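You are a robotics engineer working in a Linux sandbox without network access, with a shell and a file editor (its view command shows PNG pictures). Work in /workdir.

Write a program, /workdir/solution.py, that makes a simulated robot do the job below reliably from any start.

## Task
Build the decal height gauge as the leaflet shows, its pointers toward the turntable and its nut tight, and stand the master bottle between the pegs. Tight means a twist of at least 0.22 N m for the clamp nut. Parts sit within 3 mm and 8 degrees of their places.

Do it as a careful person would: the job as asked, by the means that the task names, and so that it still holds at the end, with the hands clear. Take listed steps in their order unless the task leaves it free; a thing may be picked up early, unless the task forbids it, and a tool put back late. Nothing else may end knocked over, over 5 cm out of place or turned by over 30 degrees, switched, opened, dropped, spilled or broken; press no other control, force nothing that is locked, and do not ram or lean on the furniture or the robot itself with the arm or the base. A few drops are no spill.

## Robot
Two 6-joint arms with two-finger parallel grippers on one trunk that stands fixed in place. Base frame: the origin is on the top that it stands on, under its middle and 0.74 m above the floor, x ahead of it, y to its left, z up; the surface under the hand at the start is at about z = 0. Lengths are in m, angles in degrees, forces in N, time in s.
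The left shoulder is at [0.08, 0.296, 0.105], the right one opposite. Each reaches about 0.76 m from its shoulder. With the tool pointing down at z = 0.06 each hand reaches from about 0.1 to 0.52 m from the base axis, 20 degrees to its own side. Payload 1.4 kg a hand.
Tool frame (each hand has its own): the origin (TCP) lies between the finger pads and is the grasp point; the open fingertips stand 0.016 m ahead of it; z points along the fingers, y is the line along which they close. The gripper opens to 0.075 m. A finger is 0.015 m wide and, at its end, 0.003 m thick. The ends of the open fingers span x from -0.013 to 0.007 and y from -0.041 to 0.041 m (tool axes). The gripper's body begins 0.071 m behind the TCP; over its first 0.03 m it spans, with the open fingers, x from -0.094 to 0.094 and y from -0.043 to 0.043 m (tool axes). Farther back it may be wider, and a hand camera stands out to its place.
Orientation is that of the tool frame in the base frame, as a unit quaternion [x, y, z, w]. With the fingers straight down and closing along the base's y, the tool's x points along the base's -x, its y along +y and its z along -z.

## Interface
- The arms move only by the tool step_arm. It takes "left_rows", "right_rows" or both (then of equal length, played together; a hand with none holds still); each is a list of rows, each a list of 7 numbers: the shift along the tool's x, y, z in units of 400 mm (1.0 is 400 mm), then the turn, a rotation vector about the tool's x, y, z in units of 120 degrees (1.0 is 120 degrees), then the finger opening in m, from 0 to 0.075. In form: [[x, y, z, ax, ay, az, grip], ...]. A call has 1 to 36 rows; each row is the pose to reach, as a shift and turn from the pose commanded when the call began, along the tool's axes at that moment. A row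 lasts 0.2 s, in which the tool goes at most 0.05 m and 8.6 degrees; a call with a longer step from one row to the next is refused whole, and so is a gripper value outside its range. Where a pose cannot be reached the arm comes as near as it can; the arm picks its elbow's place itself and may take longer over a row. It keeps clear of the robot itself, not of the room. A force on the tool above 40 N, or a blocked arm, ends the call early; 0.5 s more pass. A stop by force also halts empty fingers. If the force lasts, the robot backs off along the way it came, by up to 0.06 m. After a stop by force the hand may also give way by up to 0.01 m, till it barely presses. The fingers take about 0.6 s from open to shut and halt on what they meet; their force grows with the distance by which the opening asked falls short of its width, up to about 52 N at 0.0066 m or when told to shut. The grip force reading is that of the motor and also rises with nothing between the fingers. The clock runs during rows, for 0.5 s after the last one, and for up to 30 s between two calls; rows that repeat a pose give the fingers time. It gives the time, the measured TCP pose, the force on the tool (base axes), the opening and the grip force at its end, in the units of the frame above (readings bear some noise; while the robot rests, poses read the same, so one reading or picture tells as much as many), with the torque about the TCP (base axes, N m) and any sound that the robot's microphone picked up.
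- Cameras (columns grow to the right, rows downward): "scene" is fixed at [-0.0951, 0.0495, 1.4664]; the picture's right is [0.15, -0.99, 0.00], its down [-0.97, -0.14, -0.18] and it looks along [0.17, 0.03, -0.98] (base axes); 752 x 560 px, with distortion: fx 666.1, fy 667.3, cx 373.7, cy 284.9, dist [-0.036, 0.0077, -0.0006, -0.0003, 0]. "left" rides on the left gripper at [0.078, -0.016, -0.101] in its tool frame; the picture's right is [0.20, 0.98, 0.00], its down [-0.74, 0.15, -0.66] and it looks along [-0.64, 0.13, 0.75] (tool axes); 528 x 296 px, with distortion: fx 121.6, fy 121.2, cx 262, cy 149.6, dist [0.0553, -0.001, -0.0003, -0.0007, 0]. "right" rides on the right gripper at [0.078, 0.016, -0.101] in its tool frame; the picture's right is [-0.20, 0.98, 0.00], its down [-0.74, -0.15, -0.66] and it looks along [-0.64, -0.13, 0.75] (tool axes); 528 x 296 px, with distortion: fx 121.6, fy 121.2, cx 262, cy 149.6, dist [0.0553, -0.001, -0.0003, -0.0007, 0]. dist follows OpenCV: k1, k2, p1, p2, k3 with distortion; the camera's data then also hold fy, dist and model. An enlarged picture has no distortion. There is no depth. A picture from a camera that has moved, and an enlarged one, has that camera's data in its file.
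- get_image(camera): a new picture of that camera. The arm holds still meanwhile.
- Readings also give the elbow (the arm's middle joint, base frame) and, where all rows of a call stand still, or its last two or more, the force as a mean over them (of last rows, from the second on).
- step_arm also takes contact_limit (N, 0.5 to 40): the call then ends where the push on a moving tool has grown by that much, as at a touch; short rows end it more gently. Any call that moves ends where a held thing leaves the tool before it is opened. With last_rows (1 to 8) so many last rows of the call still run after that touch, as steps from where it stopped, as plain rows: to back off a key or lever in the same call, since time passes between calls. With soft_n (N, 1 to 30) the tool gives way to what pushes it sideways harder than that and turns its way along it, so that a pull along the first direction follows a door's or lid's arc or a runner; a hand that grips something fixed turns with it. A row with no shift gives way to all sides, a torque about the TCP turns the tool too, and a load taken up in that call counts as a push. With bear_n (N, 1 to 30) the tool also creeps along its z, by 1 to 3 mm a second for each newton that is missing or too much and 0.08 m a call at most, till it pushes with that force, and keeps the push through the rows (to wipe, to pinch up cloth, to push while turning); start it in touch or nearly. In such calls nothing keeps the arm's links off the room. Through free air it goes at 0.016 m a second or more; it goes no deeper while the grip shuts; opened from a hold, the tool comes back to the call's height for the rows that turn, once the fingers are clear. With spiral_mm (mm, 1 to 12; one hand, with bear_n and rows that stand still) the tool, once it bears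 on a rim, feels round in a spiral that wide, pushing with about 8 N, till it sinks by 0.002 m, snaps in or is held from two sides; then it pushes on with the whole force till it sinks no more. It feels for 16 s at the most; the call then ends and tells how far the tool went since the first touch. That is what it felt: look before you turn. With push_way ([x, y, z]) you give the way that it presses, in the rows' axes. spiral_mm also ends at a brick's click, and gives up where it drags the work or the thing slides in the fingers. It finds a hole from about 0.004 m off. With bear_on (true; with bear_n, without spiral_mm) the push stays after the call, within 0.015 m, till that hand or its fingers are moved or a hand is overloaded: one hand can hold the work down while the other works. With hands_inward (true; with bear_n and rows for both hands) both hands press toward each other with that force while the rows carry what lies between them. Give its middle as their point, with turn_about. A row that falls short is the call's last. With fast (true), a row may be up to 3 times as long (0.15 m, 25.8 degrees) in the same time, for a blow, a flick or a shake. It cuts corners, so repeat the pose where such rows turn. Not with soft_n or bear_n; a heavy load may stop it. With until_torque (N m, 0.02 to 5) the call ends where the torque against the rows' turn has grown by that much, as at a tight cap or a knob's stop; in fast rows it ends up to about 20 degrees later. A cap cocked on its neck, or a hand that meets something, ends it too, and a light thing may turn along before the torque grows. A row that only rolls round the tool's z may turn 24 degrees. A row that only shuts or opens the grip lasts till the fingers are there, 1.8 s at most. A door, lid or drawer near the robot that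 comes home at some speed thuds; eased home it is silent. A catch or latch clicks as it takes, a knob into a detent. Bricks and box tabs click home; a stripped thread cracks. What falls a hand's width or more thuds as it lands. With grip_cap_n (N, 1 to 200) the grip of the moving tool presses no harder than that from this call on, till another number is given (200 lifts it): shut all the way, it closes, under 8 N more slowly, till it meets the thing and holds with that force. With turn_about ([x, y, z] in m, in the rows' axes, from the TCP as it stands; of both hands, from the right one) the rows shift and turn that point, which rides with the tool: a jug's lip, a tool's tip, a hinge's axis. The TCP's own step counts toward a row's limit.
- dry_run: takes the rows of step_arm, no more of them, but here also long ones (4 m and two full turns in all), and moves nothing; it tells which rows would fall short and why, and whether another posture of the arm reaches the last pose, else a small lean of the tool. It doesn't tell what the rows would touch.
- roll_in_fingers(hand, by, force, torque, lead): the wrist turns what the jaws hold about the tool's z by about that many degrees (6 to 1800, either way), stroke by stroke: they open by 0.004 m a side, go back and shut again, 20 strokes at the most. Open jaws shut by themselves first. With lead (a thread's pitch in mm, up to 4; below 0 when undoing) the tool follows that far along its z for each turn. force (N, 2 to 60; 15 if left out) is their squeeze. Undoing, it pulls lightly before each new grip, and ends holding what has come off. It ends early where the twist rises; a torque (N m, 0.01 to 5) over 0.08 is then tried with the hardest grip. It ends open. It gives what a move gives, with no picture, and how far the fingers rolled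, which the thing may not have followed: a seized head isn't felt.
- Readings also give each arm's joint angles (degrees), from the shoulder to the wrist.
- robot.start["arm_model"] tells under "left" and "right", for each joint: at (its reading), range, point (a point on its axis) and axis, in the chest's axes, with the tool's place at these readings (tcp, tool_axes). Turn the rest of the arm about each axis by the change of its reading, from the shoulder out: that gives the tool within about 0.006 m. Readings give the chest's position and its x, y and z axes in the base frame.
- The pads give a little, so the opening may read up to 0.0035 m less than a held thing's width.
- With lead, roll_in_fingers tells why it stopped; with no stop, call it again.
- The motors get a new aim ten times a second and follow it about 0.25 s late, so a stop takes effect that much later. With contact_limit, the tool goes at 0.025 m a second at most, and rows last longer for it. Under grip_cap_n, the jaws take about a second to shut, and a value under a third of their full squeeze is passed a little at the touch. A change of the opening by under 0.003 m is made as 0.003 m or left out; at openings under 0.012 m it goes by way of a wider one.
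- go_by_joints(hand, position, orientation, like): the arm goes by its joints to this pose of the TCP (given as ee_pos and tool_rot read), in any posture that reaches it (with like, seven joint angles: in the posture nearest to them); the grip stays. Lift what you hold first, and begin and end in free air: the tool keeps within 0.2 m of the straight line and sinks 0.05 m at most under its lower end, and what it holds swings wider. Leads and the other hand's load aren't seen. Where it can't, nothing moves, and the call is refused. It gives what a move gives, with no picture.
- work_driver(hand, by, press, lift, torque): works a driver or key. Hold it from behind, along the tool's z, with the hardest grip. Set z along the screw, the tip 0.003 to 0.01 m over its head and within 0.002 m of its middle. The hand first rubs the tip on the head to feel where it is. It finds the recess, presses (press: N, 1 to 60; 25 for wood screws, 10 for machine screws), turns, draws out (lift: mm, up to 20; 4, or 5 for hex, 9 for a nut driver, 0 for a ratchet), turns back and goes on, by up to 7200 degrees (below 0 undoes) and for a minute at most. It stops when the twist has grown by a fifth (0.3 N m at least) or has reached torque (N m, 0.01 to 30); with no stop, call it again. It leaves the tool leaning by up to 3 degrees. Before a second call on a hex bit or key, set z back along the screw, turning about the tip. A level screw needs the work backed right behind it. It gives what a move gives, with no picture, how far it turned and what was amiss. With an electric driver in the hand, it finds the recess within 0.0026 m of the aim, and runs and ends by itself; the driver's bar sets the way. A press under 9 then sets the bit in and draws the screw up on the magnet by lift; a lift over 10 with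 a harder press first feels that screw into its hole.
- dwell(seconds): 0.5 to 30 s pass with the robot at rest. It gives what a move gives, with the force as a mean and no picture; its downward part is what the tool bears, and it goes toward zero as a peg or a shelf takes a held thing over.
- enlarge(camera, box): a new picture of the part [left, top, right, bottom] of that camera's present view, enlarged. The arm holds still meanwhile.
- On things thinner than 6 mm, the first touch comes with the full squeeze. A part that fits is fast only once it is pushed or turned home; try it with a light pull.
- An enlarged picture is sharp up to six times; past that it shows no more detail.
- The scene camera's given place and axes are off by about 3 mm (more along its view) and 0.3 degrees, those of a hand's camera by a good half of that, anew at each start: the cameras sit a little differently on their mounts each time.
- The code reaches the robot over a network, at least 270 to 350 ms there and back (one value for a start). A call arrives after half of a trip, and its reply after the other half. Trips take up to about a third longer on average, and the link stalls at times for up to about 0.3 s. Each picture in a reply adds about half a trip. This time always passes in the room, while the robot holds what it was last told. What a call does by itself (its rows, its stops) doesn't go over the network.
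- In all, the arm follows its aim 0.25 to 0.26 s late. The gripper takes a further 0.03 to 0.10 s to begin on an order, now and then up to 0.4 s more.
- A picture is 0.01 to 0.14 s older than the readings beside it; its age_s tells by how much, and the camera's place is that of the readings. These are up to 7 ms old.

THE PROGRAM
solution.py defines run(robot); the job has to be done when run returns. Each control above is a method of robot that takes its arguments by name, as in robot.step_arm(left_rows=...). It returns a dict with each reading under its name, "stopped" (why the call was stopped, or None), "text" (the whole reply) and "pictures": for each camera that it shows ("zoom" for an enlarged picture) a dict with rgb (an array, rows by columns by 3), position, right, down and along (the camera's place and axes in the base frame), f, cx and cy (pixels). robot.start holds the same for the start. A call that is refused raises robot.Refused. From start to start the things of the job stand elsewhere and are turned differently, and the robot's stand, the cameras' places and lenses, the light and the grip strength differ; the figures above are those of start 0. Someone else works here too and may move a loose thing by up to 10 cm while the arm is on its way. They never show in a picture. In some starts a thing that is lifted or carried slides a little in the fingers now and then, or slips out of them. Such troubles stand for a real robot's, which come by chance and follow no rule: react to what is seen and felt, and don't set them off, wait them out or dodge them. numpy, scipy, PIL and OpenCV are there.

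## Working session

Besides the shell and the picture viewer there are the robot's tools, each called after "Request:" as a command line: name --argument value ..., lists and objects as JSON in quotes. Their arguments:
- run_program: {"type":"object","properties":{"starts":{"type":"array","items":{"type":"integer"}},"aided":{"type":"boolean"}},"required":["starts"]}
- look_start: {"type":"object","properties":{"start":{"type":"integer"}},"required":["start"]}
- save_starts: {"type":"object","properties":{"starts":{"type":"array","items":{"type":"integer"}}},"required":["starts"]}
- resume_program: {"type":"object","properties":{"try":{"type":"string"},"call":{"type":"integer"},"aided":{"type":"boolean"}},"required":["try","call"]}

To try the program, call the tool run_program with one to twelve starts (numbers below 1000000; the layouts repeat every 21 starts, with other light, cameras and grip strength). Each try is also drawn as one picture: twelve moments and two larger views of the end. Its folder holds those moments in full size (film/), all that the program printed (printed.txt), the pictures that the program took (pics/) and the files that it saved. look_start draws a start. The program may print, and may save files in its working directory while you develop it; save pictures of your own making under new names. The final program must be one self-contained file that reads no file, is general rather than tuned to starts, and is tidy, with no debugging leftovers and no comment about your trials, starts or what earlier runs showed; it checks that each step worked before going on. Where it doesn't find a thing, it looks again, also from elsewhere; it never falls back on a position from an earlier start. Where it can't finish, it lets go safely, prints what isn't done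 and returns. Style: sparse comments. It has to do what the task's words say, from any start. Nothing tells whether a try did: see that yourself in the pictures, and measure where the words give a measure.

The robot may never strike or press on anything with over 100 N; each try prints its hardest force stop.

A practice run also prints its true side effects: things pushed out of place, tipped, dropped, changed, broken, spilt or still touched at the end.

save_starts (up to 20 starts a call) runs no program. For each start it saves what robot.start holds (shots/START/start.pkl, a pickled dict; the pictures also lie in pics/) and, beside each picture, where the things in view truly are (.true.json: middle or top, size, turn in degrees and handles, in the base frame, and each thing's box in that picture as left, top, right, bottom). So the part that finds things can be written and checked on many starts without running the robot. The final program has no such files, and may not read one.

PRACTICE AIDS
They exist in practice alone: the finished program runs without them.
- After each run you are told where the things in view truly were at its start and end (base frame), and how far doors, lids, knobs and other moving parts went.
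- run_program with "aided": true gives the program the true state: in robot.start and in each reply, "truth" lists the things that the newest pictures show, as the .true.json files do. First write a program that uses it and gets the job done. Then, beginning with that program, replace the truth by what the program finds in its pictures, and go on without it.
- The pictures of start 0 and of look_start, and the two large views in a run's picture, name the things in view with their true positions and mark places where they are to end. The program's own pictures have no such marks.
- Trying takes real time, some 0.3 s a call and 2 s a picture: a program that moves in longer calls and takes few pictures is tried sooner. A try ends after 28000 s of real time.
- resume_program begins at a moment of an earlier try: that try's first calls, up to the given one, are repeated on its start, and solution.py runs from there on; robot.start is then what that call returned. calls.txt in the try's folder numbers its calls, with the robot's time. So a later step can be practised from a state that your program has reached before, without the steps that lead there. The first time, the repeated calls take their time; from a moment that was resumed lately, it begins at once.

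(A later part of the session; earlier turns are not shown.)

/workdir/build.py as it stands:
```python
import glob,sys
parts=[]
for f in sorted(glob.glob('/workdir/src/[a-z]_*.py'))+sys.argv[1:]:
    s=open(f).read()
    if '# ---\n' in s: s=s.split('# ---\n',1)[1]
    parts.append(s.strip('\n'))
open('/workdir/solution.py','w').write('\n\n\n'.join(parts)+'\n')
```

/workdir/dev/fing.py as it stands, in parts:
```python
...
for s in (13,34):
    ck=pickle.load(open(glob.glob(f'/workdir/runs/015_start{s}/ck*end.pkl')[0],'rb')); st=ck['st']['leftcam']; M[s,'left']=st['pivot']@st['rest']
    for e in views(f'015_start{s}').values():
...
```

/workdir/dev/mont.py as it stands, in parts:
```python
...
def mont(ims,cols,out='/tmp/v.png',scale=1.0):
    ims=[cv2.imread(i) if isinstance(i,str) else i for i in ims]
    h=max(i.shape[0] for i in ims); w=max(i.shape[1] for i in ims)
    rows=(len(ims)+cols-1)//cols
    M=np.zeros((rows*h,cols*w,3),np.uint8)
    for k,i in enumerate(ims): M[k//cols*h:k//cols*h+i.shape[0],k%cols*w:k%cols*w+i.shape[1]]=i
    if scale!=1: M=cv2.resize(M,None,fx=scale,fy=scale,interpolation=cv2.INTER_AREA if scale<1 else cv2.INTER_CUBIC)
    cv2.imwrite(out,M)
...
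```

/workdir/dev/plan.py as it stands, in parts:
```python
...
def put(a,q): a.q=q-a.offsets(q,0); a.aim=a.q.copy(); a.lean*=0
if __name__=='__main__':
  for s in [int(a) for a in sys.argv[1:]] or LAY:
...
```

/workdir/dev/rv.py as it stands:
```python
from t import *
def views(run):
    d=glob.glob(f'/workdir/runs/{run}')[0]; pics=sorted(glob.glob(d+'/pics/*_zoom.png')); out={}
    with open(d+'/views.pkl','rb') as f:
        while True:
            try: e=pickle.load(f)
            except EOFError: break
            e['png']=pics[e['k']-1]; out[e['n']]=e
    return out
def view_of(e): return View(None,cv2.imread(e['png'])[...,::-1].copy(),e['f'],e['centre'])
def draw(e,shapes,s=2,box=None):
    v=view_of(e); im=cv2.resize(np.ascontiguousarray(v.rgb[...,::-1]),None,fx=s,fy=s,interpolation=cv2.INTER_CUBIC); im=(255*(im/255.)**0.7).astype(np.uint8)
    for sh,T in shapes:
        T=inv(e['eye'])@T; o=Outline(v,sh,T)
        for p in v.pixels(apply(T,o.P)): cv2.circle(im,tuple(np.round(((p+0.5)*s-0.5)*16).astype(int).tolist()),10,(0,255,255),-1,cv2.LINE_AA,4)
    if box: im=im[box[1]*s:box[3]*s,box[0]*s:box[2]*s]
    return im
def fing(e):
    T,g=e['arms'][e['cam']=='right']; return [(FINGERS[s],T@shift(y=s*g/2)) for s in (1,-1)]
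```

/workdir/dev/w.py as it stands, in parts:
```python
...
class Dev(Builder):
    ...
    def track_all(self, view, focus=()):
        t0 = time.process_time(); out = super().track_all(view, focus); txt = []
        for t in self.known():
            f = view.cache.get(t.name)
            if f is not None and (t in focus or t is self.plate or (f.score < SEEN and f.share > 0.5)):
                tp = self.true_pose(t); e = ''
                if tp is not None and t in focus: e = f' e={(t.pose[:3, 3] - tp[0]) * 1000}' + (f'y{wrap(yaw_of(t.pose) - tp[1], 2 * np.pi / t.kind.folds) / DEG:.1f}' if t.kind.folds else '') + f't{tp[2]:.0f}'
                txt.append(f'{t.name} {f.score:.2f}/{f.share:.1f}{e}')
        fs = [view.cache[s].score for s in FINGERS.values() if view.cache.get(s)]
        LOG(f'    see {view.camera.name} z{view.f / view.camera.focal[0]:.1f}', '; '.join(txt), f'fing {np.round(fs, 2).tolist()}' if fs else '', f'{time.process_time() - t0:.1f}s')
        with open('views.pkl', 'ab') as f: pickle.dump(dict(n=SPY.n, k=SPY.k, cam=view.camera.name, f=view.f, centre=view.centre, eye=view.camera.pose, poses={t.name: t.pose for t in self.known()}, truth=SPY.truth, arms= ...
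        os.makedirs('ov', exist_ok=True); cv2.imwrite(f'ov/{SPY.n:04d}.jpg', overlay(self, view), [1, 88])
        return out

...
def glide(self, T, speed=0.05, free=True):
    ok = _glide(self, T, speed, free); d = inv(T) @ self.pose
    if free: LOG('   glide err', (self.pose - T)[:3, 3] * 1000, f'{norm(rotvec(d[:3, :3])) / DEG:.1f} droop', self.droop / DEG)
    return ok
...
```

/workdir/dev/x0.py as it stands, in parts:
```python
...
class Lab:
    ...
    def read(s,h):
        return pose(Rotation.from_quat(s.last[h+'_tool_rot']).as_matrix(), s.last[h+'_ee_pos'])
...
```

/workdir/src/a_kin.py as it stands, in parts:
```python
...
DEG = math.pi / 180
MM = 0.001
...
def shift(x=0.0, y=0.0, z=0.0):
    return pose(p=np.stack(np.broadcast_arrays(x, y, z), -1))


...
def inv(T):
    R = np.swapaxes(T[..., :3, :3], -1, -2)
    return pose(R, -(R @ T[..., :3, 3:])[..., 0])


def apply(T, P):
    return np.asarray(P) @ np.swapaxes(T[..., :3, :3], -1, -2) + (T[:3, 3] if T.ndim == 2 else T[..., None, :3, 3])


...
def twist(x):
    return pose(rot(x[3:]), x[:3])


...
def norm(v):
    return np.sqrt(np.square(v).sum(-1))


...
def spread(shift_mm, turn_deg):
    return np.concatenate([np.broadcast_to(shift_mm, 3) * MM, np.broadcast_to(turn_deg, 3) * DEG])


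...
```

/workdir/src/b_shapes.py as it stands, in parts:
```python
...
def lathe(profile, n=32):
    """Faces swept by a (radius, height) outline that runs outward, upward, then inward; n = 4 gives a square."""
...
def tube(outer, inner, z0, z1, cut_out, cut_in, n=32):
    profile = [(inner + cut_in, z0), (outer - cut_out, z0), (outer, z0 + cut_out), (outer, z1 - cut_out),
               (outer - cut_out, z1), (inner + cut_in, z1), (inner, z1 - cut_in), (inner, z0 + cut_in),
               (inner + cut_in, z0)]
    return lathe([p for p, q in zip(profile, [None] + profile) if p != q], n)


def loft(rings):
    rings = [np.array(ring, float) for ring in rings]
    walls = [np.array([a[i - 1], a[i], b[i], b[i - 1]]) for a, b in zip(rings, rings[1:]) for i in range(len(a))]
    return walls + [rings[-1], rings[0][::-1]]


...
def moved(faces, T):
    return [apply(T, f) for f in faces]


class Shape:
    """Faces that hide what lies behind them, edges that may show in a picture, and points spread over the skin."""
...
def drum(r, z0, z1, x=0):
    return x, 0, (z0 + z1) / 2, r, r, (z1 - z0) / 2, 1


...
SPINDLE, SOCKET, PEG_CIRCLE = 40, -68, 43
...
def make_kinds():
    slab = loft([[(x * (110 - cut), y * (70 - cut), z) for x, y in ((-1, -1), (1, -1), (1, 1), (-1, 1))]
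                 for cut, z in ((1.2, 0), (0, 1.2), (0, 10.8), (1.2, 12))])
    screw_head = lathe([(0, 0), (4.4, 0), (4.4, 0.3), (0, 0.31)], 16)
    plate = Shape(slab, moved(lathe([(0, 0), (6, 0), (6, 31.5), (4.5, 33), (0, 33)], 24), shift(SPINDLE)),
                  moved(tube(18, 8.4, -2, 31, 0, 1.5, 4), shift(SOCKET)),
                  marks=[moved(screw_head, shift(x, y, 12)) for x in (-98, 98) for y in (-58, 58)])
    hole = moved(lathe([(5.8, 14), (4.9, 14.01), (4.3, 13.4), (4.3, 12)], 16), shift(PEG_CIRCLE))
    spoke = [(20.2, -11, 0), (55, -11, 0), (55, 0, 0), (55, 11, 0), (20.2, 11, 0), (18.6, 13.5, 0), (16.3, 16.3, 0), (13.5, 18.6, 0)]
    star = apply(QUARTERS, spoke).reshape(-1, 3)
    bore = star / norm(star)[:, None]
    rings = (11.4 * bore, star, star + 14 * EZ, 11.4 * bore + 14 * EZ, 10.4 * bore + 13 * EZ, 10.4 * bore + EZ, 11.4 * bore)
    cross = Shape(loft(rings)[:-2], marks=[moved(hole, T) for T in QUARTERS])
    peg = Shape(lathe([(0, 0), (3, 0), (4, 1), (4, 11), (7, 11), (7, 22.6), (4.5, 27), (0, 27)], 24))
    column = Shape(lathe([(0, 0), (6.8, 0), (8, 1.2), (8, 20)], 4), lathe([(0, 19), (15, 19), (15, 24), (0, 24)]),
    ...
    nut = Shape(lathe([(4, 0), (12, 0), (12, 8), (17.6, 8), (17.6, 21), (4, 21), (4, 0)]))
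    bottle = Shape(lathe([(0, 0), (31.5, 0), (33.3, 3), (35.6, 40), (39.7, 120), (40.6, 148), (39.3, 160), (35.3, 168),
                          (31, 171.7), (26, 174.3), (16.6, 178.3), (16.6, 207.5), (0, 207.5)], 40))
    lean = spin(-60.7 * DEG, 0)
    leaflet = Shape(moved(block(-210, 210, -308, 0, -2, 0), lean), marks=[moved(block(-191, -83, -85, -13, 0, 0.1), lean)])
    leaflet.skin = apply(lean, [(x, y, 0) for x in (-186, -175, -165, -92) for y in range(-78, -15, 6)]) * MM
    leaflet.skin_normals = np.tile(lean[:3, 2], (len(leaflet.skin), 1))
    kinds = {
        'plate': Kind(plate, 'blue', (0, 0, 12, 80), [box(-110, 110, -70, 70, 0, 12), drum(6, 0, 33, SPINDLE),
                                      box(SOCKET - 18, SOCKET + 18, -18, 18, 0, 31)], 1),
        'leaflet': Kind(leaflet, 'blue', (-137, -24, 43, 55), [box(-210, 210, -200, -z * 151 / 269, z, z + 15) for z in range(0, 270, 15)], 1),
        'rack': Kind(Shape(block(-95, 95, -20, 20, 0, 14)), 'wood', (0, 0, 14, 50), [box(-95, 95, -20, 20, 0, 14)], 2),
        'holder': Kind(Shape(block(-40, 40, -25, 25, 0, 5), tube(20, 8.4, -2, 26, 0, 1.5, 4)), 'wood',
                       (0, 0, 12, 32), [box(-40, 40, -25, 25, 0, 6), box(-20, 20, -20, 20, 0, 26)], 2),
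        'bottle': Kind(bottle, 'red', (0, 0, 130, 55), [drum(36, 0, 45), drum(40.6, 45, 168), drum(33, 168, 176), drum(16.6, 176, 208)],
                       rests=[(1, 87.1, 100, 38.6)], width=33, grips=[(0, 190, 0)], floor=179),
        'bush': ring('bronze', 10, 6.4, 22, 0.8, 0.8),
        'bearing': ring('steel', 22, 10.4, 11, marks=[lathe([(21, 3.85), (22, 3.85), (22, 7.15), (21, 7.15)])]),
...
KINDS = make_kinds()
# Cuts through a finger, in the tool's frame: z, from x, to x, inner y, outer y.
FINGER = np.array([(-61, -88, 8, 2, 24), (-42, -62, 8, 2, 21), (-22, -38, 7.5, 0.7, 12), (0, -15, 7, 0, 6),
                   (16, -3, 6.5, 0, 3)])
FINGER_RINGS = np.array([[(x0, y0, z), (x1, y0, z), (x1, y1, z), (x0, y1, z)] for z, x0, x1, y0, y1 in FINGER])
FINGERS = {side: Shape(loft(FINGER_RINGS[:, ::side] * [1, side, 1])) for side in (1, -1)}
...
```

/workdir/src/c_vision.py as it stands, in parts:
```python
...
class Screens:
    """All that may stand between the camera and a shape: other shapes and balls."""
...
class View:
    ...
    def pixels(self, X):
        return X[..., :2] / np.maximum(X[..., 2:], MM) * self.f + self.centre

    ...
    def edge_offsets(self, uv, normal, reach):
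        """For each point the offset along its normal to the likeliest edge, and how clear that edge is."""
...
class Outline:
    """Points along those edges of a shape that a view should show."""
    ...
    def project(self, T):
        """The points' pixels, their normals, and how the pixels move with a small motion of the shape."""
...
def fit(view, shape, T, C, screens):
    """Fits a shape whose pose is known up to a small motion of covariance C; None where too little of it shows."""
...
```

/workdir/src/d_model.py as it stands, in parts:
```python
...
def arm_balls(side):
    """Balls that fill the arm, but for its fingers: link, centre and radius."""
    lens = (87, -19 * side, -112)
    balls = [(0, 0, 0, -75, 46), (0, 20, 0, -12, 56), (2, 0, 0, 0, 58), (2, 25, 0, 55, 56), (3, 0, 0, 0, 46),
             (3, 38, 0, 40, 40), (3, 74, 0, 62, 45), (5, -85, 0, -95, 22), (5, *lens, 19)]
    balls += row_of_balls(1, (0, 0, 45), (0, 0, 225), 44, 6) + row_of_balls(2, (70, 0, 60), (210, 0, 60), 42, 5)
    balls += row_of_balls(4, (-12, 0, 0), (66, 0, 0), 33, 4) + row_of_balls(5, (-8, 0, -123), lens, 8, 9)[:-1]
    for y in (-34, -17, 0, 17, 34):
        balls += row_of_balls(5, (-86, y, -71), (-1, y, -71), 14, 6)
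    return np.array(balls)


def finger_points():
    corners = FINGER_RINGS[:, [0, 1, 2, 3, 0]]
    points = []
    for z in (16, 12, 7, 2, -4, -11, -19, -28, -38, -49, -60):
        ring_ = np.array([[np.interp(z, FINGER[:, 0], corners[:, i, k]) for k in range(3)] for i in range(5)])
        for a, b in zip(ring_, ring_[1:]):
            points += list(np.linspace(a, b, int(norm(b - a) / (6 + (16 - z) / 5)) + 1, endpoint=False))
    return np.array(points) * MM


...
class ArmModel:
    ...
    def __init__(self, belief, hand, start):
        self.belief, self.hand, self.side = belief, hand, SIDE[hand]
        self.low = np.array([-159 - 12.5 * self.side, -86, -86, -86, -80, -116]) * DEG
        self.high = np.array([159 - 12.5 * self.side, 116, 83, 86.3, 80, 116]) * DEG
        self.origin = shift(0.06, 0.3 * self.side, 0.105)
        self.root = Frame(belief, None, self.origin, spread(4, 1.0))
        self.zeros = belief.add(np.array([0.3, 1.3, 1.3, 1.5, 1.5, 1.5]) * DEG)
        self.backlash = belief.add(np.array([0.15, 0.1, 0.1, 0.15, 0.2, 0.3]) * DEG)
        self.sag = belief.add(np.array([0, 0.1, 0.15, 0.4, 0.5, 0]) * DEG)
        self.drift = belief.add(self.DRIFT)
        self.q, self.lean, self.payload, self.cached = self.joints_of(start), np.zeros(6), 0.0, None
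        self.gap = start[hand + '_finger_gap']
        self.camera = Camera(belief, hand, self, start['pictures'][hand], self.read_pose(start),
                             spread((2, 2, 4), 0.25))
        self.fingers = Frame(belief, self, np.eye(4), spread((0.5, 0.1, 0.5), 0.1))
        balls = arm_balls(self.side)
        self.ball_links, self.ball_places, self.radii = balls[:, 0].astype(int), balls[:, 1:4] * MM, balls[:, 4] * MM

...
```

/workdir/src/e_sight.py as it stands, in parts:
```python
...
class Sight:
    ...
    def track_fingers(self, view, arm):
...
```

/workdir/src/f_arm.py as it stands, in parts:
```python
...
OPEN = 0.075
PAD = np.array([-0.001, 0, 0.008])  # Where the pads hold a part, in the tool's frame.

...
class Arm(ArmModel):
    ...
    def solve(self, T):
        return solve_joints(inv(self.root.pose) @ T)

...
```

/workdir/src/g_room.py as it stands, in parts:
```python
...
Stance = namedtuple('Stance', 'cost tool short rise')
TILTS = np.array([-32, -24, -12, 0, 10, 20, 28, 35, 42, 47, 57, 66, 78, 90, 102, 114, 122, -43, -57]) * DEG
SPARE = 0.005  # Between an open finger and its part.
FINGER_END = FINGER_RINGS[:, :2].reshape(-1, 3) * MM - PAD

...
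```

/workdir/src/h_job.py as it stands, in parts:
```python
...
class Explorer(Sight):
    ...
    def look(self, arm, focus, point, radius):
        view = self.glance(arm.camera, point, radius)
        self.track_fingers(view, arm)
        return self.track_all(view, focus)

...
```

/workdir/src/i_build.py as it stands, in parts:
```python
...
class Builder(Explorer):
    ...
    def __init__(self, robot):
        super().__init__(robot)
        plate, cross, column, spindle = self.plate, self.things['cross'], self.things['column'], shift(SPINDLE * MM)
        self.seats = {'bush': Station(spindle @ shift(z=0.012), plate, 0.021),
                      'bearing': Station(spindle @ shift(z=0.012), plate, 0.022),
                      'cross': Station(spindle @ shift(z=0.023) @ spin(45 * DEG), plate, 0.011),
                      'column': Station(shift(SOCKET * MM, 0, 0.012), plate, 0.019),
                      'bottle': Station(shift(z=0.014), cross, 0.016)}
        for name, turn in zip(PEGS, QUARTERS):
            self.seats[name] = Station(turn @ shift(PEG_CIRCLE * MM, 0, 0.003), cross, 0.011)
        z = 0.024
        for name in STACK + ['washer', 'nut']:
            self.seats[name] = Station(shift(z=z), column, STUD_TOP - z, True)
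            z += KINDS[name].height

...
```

View /tmp/v.png

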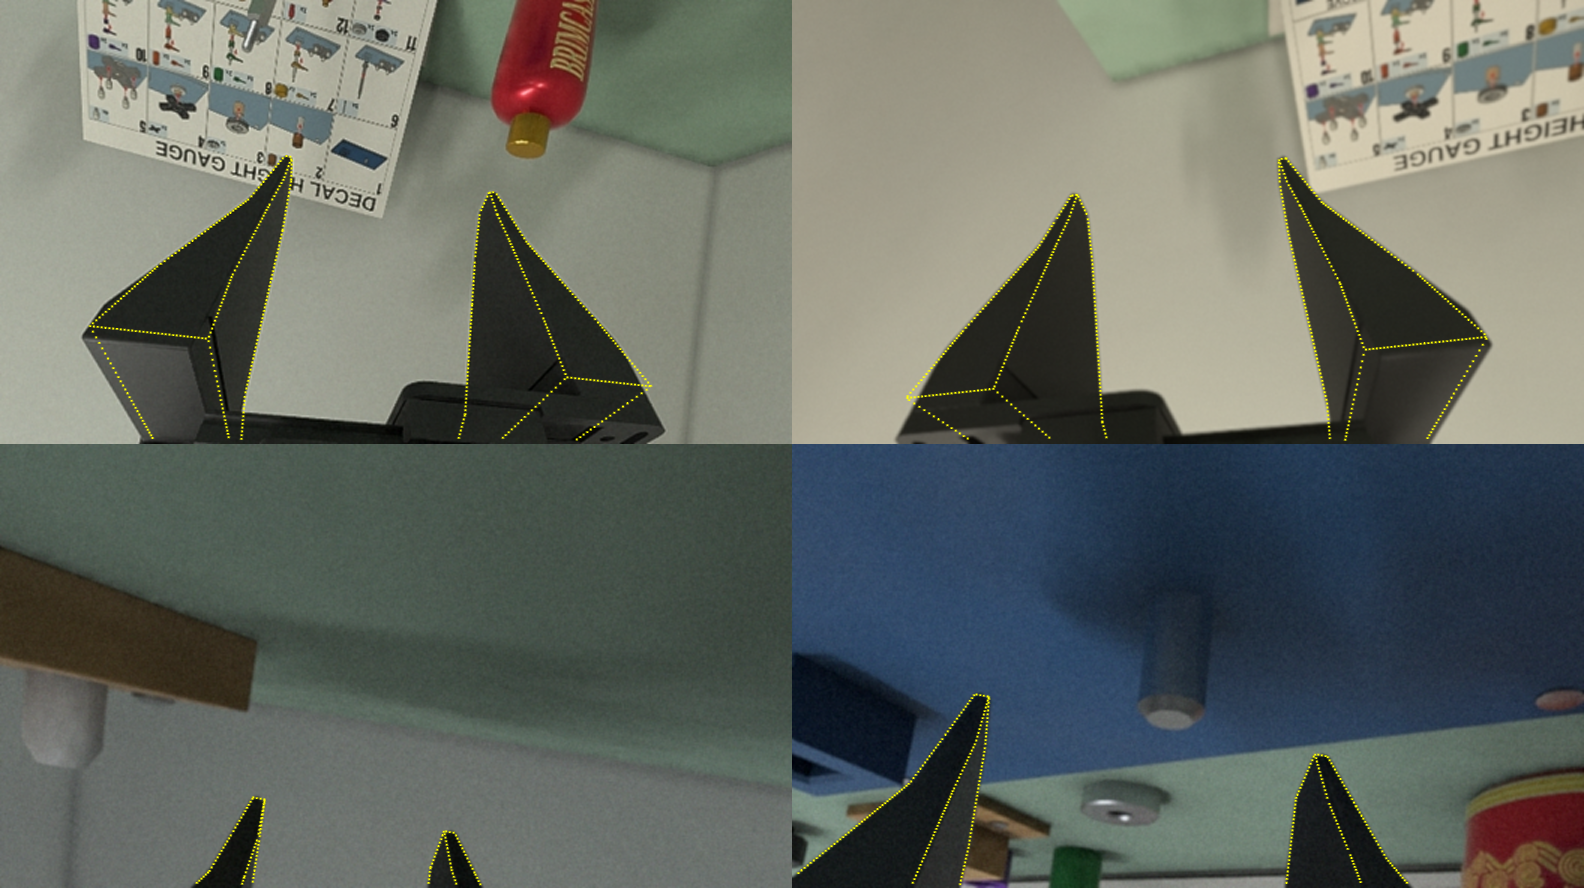

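```bash
cd /workdir; python - <<'E'
s=open('src/b_shapes.py').read()
a=s.index("FINGER = np.array"); b=s.index("FINGER_RINGS =")
s=s[:a]+'''FINGER = np.array([(-61, -76, 5.9, 4.5, 25), (-42.6, -58, 5.9, 3.3, 20.3), (-12.5, -30, 5.9, 1.2, 7.55),
                   (0.4, -17.4, 5.9, 0.15, 5.3), (14.8, -4.8, 5.9, 0.25, 2.75)])
'''+s[b:]
open('src/b_shapes.py','w').write(s)
s=open('src/d_model.py').read()
s=s.replace("(5, *lens, 19)","(5, *lens, 16.5)")
s=s.replace("for z in (16, 12, 7, 2, -4, -11, -19, -28, -38, -49, -60):","for z in (14.8, 11, 7, 2, -4, -11, -19, -28, -38, -49, -60):")
s=s.replace("    return np.array(points) * MM\n","    return (np.array(points) + [0.6, 0, 1]) * MM\n")
s=s.replace("spread((2, 2, 4), 0.25))","spread((1.7, 1.7, 3), 0.17))").replace("spread((0.5, 0.1, 0.5), 0.1))","spread((0.4, 0.15, 0.4), 0.2))")
open('src/d_model.py','w').write(s)
s=open('src/g_room.py').read()
s=s.replace("FINGER_END = FINGER_RINGS[:, :2].reshape(-1, 3) * MM - PAD","FINGER_END = (FINGER_RINGS[:, :2].reshape(-1, 3) + [0.6, 0, 1]) * MM - PAD")
s=s.replace("42, 47, 57,","42, 47, 51, 57,")
open('src/g_room.py','w').write(s)
s=open('src/h_job.py').read()
s=s.replace("        self.track_fingers(view, arm)\n","        if not arm.load:\n            self.track_fingers(view, arm)\n")
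open('src/h_job.py','w').write(s)
s=open('src/f_arm.py').read()
s=s.replace("PAD = np.array([-0.001, 0, 0.008])","PAD = np.array([-0.002, 0, 0.008])")
open('src/f_arm.py','w').write(s)
E
cd dev; cat > ref.py <<'E'
from rv import *
def refine(make,th,sig,data,names,reaches=(7,5,4,3,2.5,2.5),prior=spread(3,1.5)):
    """data: (view, T cam, screens)"""
    th=np.array(th,float); th0=th.copy(); sig=np.array(sig,float); n=len(th); Ts=[d[1].copy() for d in data]; X=np.zeros((len(data),6))
    for reach in reaches:
        sh=make(*th); dv=[]
        for q in range(n):
            s2=make(*(th+0.02*np.eye(n)[q])); V2=np.vstack([s2.a,s2.b]); dv.append([(V2[norm(V[:,None]-V2).argmin(1)]-V)/0.02 for V in (sh.a,sh.b)])
        dv=np.array(dv); H=np.zeros((n+X.size,)*2); g=np.zeros(len(H)); res=[]
        for c,(v,_,sc) in enumerate(data):
            T=Ts[c]@twist(X[c]); o=Outline(v,sh,T,sc)
            if len(o.P)<20: continue
            uv,nrm,F=o.project(T); off,clear=v.edge_offsets(uv,nrm,reach*max(1,v.f/400)); a,b=sh.a,sh.b
            t=np.clip(((o.P[:,None]-a)*(b-a)).sum(-1)/np.square(b-a).sum(-1),0,1); j=norm(a+(b-a)*t[...,None]-o.P[:,None]).argmin(1); t=t[np.arange(len(j)),j][:,None]
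            Jn=(nrm[:,None]@F)[:,0]; J=np.c_[((dv[:,0,j]*(1-t)+dv[:,1,j]*t)*Jn[:,:3]).sum(-1).T,Jn]
            w=clear*o.weight/(1+(off/(0.35*reach))**2)**2; ix=np.r_[:n,n+6*c:n+6*c+6]; H[np.ix_(ix,ix)]+=J.T@(J*w[:,None]); g[ix]+=J.T@(w*off); res+=list(off[clear>0.5])
        pr=np.r_[1/sig**2,np.tile(1/prior**2,len(data))]; dx=np.linalg.solve(H+np.diag(pr),g-pr*np.r_[th-th0,X.ravel()]); th+=dx[:n]; X+=dx[n:].reshape(X.shape)
    sd=np.sqrt(np.diag(np.linalg.inv(H+np.diag(pr)))[:n]); print('res',np.median(np.abs(res)),' '.join(f'{k}={a:.2f}±{b:.2f}' for k,a,b in zip(names.split(),th,sd)))
    return make(*th),[T@twist(x) for T,x in zip(Ts,X)]
def scr(e,but):
    eye=inv(e['eye']); sh=[(KINDS[n.rstrip(' 1234')].shape,eye@T) for n,T in e['poses'].items() if n!=but]+[(s,eye@T) for s,T in fing(e)]
    return Screens(sh,np.zeros((0,3)),np.zeros(0))
def show(sh,data,Ts,ks,s=1.5):
    ims=[]
    for k in ks:
        v,_,sc=data[k]; im=cv2.resize(np.ascontiguousarray(v.rgb[...,::-1]),None,fx=s,fy=s,interpolation=cv2.INTER_CUBIC); o=Outline(v,sh,Ts[k],sc)
        for p in v.pixels(apply(Ts[k],o.P)): cv2.circle(im,tuple(np.round(((p+0.5)*s-0.5)*16).astype(int).tolist()),8,(0,255,255),-1,cv2.LINE_AA,4)
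        ims.append(im)
    mont(ims,2)
if __name__=='__main__':
    def make(cut,th,sx,stop,sch,kx,kh,ktop,hole,hch,qx,qy,qr,qz):
        slab = loft([[(x * (110 - c), y * (70 - c), z) for x, y in ((-1, -1), (1, -1), (1, 1), (-1, 1))] for c, z in ((cut, 0), (0, cut), (0, th-cut), (cut, th))])
        head = lathe([(0, 0), (qr, 0), (qr, 0.3), (0, 0.31)], 16)
        return Shape(slab, moved(lathe([(0, 0), (6, 0), (6, stop-sch), (6-sch, stop), (0, stop)], 24), shift(sx)), moved(tube(kh, hole, -2, ktop, 0, hch, 4), shift(kx)),marks=[moved(head, shift(x, y, qz)) for x in (-qx, qx) for y in (-qy, qy)])
    data=[]
    for s in (13,34):
        for e in [e for e in views(f'015_start{s}').values() if e['cam']=='left'][:12]:
            v=view_of(e); T=inv(e['eye'])@e['poses']['plate']; sc=scr(e,'plate'); f=fit(v,KINDS['plate'].shape,T,np.diag(spread(2,0.5)**2),sc); print(f'{f.score:.2f}',end=' ')
            if f.share>0.35: data.append((v,T@twist(f.motion),sc))
    sh,Ts=refine(make,[1.2,12,40,33,1.5,-68,18,31,8.4,1.5,98,58,4.4,12],[.5,.01,1,2,.5,1,1,2,.5,.5,1,1,1,1],data,'cut th sx stop sch kx kh ktop hole hch qx qy qr qz')
    show(sh,data,Ts,[1,2,4,6])
E
python ref.py
```

```text
0.69 0.58 0.54 0.50 0.49 0.50 0.65 0.63 0.57 0.46 0.49 0.55 0.67 0.71 0.48 0.53 0.45 0.71 0.70 0.62 0.46 0.45 0.53 0.54 res 0.3892481841140024 cut=0.90±0.04 th=12.00±0.01 sx=40.20±0.16 stop=34.48±0.21 sch=1.68±0.22 kx=-67.90±0.14 kh=18.02±0.05 ktop=32.45±0.11 hole=8.03±0.11 hch=1.25±0.14 qx=97.99±0.11 qy=58.24±0.11 qr=4.59±0.05 qz=13.19±0.11
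```

View /tmp/v.png

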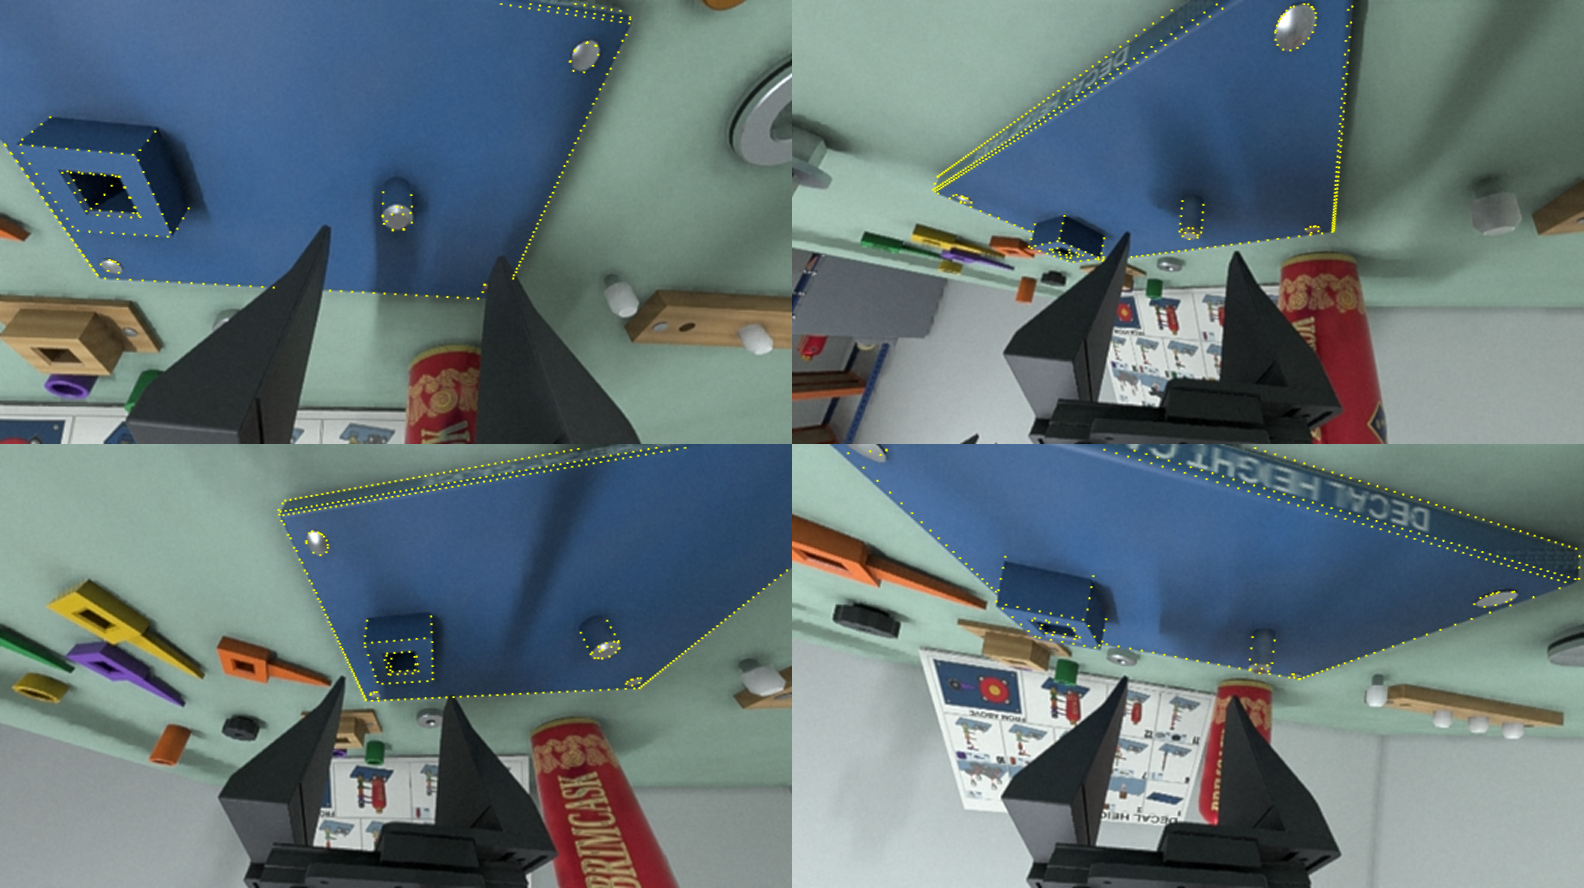

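```bash
cd /workdir; python - <<'E'
s=open('src/b_shapes.py').read()
s=s.replace("((1.2, 0), (0, 1.2), (0, 10.8), (1.2, 12))","((0, 0.6), (0, 11.2), (0.8, 12))")
s=s.replace("(4.4, 0), (4.4, 0.3)","(4.6, 0), (4.6, 0.3)").replace("(6, 31.5), (4.5, 33), (0, 33)","(6, 32.4), (4.4, 34), (0, 34)").replace("tube(18, 8.4, -2, 31, 0, 1.5, 4)","tube(18, 8.3, -2, 32, 0, 1.2, 4)").replace("shift(x, y, 12)) for x in (-98","shift(x, y, 12.6)) for x in (-98")
s=s.replace("drum(6, 0, 33, SPINDLE)","drum(6, 0, 34, SPINDLE)").replace("-18, 18, 0, 31)]","-18, 18, 0, 32)]")
open('src/b_shapes.py','w').write(s)
s=open('src/i_build.py').read()
s=s.replace("plate, 0.021),","plate, 0.022),").replace("shift(SOCKET * MM, 0, 0.012), plate, 0.019","shift(SOCKET * MM, 0, 0.013), plate, 0.019")
open('src/i_build.py','w').write(s)
s=open('dev/w.py').read()
s=s.replace("droop', self.droop / DEG)","droop', self.droop / DEG, 'F', self.reply[self.hand + '_force'])")
open('dev/w.py','w').write(s)
E
python build.py dev/w.py; python -c "import solution"
```

```text
(no output)
```

Request:
run_program --starts '[13]' --aided true

```text
start 13: the program ran to its end; ended at 249 s after 138 calls; force stops 0; side effects: none; picture: runs/016_start13/film.png
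truly, at the start (base frame, m): bronze bush middle [0.209, 0.357, 0.011], turned -165.0 degrees; thrust bearing middle [0.248, 0.425, 0.006], turned -18.0 degrees; turntable cross middle [0.181, 0.619, 0.007], turned 122.0 degrees; centring peg middle [0.38, 0.603, 0.017], turned -90.0 degrees; centring peg middle [0.38, 0.558, 0.017], turned -90.0 degrees; centring peg middle [0.38, 0.513, 0.017], turned -90.0 degrees; centring peg middle [0.352, 0.404, 0.014], turned -121.0 degrees; square column middle [0.176, 0.098, 0.103], turned -170.0 degrees; yellow spacer middle [0.322, -0.174, 0.008], turned 46.0 degrees; yellow pointer middle [0.285, -0.016, 0.006], turned -170.0 degrees; green spacer middle [0.49, 0.102, 0.014], turned -57.0 degrees; green pointer middle [0.267, -0.121, 0.006], turned -172.0 degrees; orange spacer middle [0.425, -0.143, 0.023], turned 39.0 degrees; orange pointer middle [0.323, 0.062, 0.006], turned -121.0 degrees; purple spacer middle [0.475, 0.054, 0.01], turned -85.0 degrees; purple pointer middle [0.325, -0.069, 0.006], turned -180.0 degrees
truly, at the end (base frame, m): bronze bush middle [0.295, 0.27, 0.023], turned 148.0 degrees; thrust bearing middle [0.296, 0.269, 0.018], turned -46.0 degrees; turntable cross middle [0.296, 0.269, 0.03], turned 86.0 degrees; centring peg middle [0.328, 0.297, 0.039], turned -140.0 degrees; centring peg middle [0.38, 0.558, 0.017], turned -90.0 degrees; centring peg middle [0.38, 0.513, 0.017], turned -90.0 degrees; centring peg middle [0.268, 0.301, 0.039], turned -137.0 degrees; square column middle [0.176, 0.098, 0.103], turned -170.0 degrees; yellow spacer middle [0.322, -0.174, 0.008], turned 46.0 degrees; yellow pointer middle [0.285, -0.016, 0.006], turned -170.0 degrees; green spacer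 middle [0.49, 0.102, 0.014], turned -57.0 degrees; green pointer middle [0.267, -0.121, 0.006], turned -172.0 degrees; orange spacer middle [0.425, -0.143, 0.023], turned 39.0 degrees; orange pointer middle [0.323, 0.062, 0.006], turned -121.0 degrees; purple spacer middle [0.475, 0.054, 0.01], turned -85.0 degrees; purple pointer middle [0.325, -0.069, 0.006], turned -180.0 degrees
Trouble('the peg 2 is not on its seat')
```

```bash
cd /workdir; cat > dev/lg.sh <<'E'
#!/bin/bash
# lg.sh run from to
awk -v a=${2:-0} -v b=${3:-99999} '$1+0>=a && $1+0<=b' runs/$1*/log.txt | sed -E 's/ +/ /g; s/ [0-9.]+s$//; s/ fing \[.*\]//; s/ droop \[[^]]*\]//; s/\[ /[/g; s/ \]/]/g; s/^ ?([0-9]+) [0-9.]+ /\1 /' | cut -c1-${4:-170}
E
chmod +x dev/lg.sh; dev/lg.sh 016_start13 23 | grep -v "File\|\^\^"
```

```text
23 see scene z2.8 plate 0.81/1.0
24 travel right [-1.2 10. -17.8 19.8 0.5 0.5]
24 pick left grip 0 tilt 0 cost 0.2 short 0 
25 travel left [27. -13.5 43.6 60.9 0.2 -17.]
26 see left z1.9 plate 0.27/0.3; bush 0.77/0.9 e=[-3.1 2.5 0.1]t0
27 see left z5.7 plate 0.67/0.1; bush 0.45/0.9 e=[-3.1 2.5 0.1]t0
28 glide err [-1. -0.3 -1.1] 0.4 F [1.0, -0.4, -1.2]
30 see left z6.0 bush 0.86/1.0 e=[-2.9 2.7 0.3]t0
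32 see left z6.0 bush 0.85/1.0 e=[-2.8 2.6 0.4]t0
33 held gap 18.9 off [0.5 -0. 0.] [-0. 0.3 0.]
34 glide err [-0.1 0.1 -0.2] 0.2 F [0.8, 0.5, -0.3]
35 travel left [-3.4 0.8 23. 63.6 -3.2 -8.]
36 see left z1.8 plate 0.85/0.7; bush 0.74/0.9 e=[-4.1 2.2 0.3]t1
37 glide err [0.1 -0.3 0.3] 0.2 F [0.5, 0.8, -0.2]
38 see left z6.0 plate 0.89/0.1; bush 0.84/0.9 e=[-4.7 1.9 0.5]t1
39 sink to 16.0: from [-0. -0.5 26.7] [-0.3 0.1 -0.1] got [-0.7 -0. 15.2] [-0.2 0.3 0.1] True F [-0.2, -0.1, -1.2]
40 sink to -1.5: from [-0.7 -0. 15.2] [-0.2 0.3 0.1] got [-0.5 -0.7 0.3] [-0. 0.2 -0.1] True F [-0.8, -0.3, 0.8]
42 see left z4.9 plate 0.90/0.1; bush 0.80/1.0 e=[-4.8 2.1 -0.6]t0
44 see left z5.8 plate 0.89/0.1; bush 0.84/1.0 e=[-5. 2.1 -0.4]t0
44 == bearing
45 see scene z2.9 plate 0.72/0.3
45 pick left grip 0 tilt 10 cost 0.3 short 0 
46 travel left [36.3 -7.3 39.4 47. -3.4 1.7]
47 see left z1.9 plate 0.93/0.0; bearing 0.51/1.0 e=[-3.4 4.5 -0.4]t0
48 see left z4.3 bearing 0.39/1.0 e=[-3.4 4.5 -0.4]t0
49 glide err [-0.8 -1.7 -1.5] 0.5 F [-0.5, 0.8, -0.2]
51 see left z4.8 bearing 0.76/1.0 e=[-3.4 4.3 -0.1]t0
53 see left z4.7 bearing 0.74/1.0 e=[-3.4 4.1 0.]t0
55 see left z4.7 bearing 0.75/1.0 e=[-3.4 4. 0.1]t0
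56 held gap 42.2 off [0.9 -0. -0.5] [0. 0. 0.]
57 glide err [-1.3 -1.1 -1.5] 0.5 F [0.3, -0.9, -1.0]
58 travel left [-4.5 -8.1 32.2 54.6 -2.9 -8.5]
59 see left z1.7 plate 0.78/0.7; bearing 0.79/0.9 e=[-4.3 2.6 -0.3]t0
60 glide err [0.3 0.7 -0.1] 0.2 F [0.0, 0.4, -1.7]
61 see left z4.7 plate 0.94/0.1; bearing 0.82/0.9 e=[-4.6 1.8 0.4]t0
62 sink to 16.0: from [-1. 0.3 25.8] [0.1 -0.1 0.1] got [0.4 0.8 16.7] [0.1 0. 0.2] True F [0.1, -1.0, -0.3]
63 sink to -1.5: from [0.4 0.8 16.7] [0.1 0. 0.2] got [-0.5 -0.3 0.3] [-0.1 0. 0.] True F [-0.7, 0.3, 0.5]
65 see left z3.9 plate 0.92/0.1; bearing 0.75/0.8 e=[-4.2 2.2 -0.1]t0
67 see left z4.5 plate 0.90/0.1; bearing 0.74/0.9 e=[-4.2 2.2 0.]t0
67 == cross
68 see scene z2.8
68 pick left grip 0 tilt 10 cost 0.4 short 0 
69 travel left [70.2 16.9 12.2 51.5 -7.8 32.]
70 see left z1.9 cross 0.75/0.9 e=[-4.7 3.8 -0.2]y0.5t0
71 see left z3.2 cross 0.62/0.9 e=[-4.7 3.8 -0.2]y0.6t0
72 glide err [-0.4 -1.3 -2.7] 0.5 F [-1.1, 1.5, -0.4]
74 see left z3.2 cross 0.55/0.9 e=[-4.7 4.1 -0.3]y0.6t0
76 see left z3.2 cross 0.51/0.8 e=[-4.7 4.1 -0.3]y0.6t0
77 held gap 48.8 off [-0.5 -0. 0.8] [0. -0. -0.]
78 glide err [-0.4 -1.4 -1.8] 0.4 F [-0.6, -1.1, -1.3]
79 travel left [-4.3 -8.8 32.1 55.1 -3.1 -8.6]
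80 see left z1.7 plate 0.78/0.6; cross 0.71/0.8 e=[-5.2 2.9 0.9]y-0.1t0
81 glide err [0.2 -0.1 0.2] 0.1 F [0.3, -0.1, -0.7]
82 see left z3.0 plate 0.89/0.2; cross 0.61/0.8 e=[-3.8 3. 0.1]y0.1t1
83 sink to 5.0: from [-0.2 0.8 14.5] [0.3 -0. 0.3] got [0.7 -0.9 5.6] [-0.1 -0.1 0.] True F [0.7, -0.4, -0.9]
84 sink to -1.5: from [0.7 -0.9 5.6] [-0.1 -0.1 0.] got [0.5 0.2 -0.1] [-0.2 -0.2 0.2] True F [-2.8, -0.3, -1.0]
86 see left z2.4 plate 0.85/0.3; cross 0.66/0.9 e=[-4. 2.7 -1.1]y0.1t0
88 see left z2.7 plate 0.85/0.3; cross 0.71/0.9 e=[-3.9 2.7 -1.2]y0.0t0
88 == peg 1
89 see scene z2.9
89 pick left grip 0 tilt 20 cost 0.1 short 0 
90 travel left [45.5 29.9 -8. 48.7 -2.5 -4.5]
91 see left z1.8 peg 1 0.83/0.8 e=[-4. 3. 0.]t0
92 see left z5.3 peg 1 0.85/0.9 e=[-4.1 2.7 0.1]t0
93 glide err [0. -1.3 -3.2] 0.6 F [1.5, 1.5, 0.3]
95 see left z6.0 peg 1 0.73/0.8 e=[-4. 2.8 0.1]t0
97 see left z6.0 peg 1 0.75/0.8 e=[-3.9 2.8 0.1]t0
98 held gap 12.6 off [-0.4 0. 0.9] [0. 0.1 -0.]
99 glide err [-1.1 0.4 -0.8] 0.2 F [0.3, -0.4, -0.4]
100 travel left [2.4 -12.2 32.8 47.9 -3.2 -3.]
101 see left z1.7 plate 0.88/0.3; cross 0.75/0.9 e=[-4.1 2.5 -0.4]y-0.0t0; peg 1 0.65/0.8 e=[-4.6 2.5 0.7]t1
102 glide err [-1.2 0.7 -0.9] 0.2 F [-0.2, 0.8, -0.6]
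103 see left z6.0 plate 0.84/0.1; cross 0.50/0.2 e=[-4.3 2.4 -0.5]y-0.3t0; peg 1 0.76/0.8 e=[-4.3 3. -0.7]t1
104 glide err [0.4 0.2 0.1] 0.1 F [-0.2, 0.6, -1.0]
105 see left z6.0 plate 0.84/0.1; cross 0.56/0.2 e=[-4.2 2.4 -0.6]y-0.3t0; peg 1 0.75/0.8 e=[-4.5 2.7 -0.1]t1
106 sink to 5.0: from [-0. 0.2 15.4] [0.2 -0.1 -0.] got [0.5 -0.5 6.2] [0.1 -0.1 -0.3] True F [-1.0, -0.6, -0.7]
107 sink to -1.5: from [0.5 -0.5 6.2] [0.1 -0.1 -0.3] got [1.5 0.5 0.9] [0.2 -0.3 -0.2] True F [0.9, -0.3, 1.3]
109 see left z5.0 plate 0.84/0.1; peg 1 0.89/0.8 e=[-5.3 2.7 0.1]t0
111 see left z5.4 plate 0.82/0.1; peg 1 0.65/0.9 e=[-5.2 2.6 0.1]t0
111 == peg 2
112 see scene z2.9 plate 0.78/0.7
112 pick left grip 0 tilt 10 cost 0.0 short 0 
113 travel left [22.2 8.1 20.8 48.6 -3.6 1.1]
114 see left z1.9 plate 0.92/0.0; peg 2 0.77/1.0 e=[-4.5 2.6 0.1]t0
115 see left z5.4 peg 2 0.71/1.0 e=[-4.4 2.7 0.1]t0
116 glide err [-1.5 0.2 -1.8] 0.4 F [-0.4, -0.6, 0.3]
118 see left z6.0 peg 2 0.78/1.0 e=[-4.4 2.7 0.1]t0
120 see left z6.0 peg 2 0.75/1.0 e=[-4.4 2.7 0.2]t0
122 see left z6.0 peg 2 0.74/1.0 e=[-4.4 2.6 0.2]t0
123 held gap 12.6 off [-1.6 -0. -0.9] [0. -0.3 -0.]
124 glide err [-0.9 -0.7 -0.4] 0.3 F [-0.3, 0.1, -0.4]
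125 travel left [2.7 -15.9 35.1 58.1 -2.8 -2.5]
126 see left z1.7 plate 0.76/0.9; cross 0.69/0.9 e=[-4.1 2.4 -0.6]y1.3t0; peg 2 0.67/0.7 e=[-4.7 2.8 0.1]t2
127 glide err [0.7 -0.8 0.4] 0.4 F [0.5, -0.7, 0.3]
128 see left z6.0 plate 0.72/0.1; cross 0.55/0.5 e=[-4.1 2.4 -0.7]y-0.2t0; peg 2 0.65/0.7 e=[-5.3 3. 0.4]t0
129 glide err [-0.6 -0.3 -0.7] 0.2 F [0.3, 1.2, 0.5]
130 see left z6.0 plate 0.75/0.1; cross 0.53/0.5 e=[-4.1 2.4 -0.7]y-0.3t0; peg 2 0.61/0.7 e=[-4.8 2.5 0.9]t0
131 sink to 5.0: from [-0.5 -0.7 14.7] [0.2 0.2 -0.1] got [-0.6 1.4 6.8] [0.4 -0. 0.3] True F [0.2, 0.0, 1.7]
134 sink to -1.5: from [-0.6 1.4 6.8] [0.4 -0. 0.3] got [0.3 1.6 -0.1] [0.5 -0.3 0.2] True F [0.0, 0.0, 1.6]
136 see left z5.0 plate 0.68/0.1; cross 0.24/0.6; peg 2 0.88/0.9 e=[-6. 2.2 1.3]t1
138 see left z5.6 plate 0.70/0.1; cross 0.20/0.6; peg 2 0.89/0.9 e=[-5.9 3. 2.3]t0
138 Traceback (most recent call last):
```

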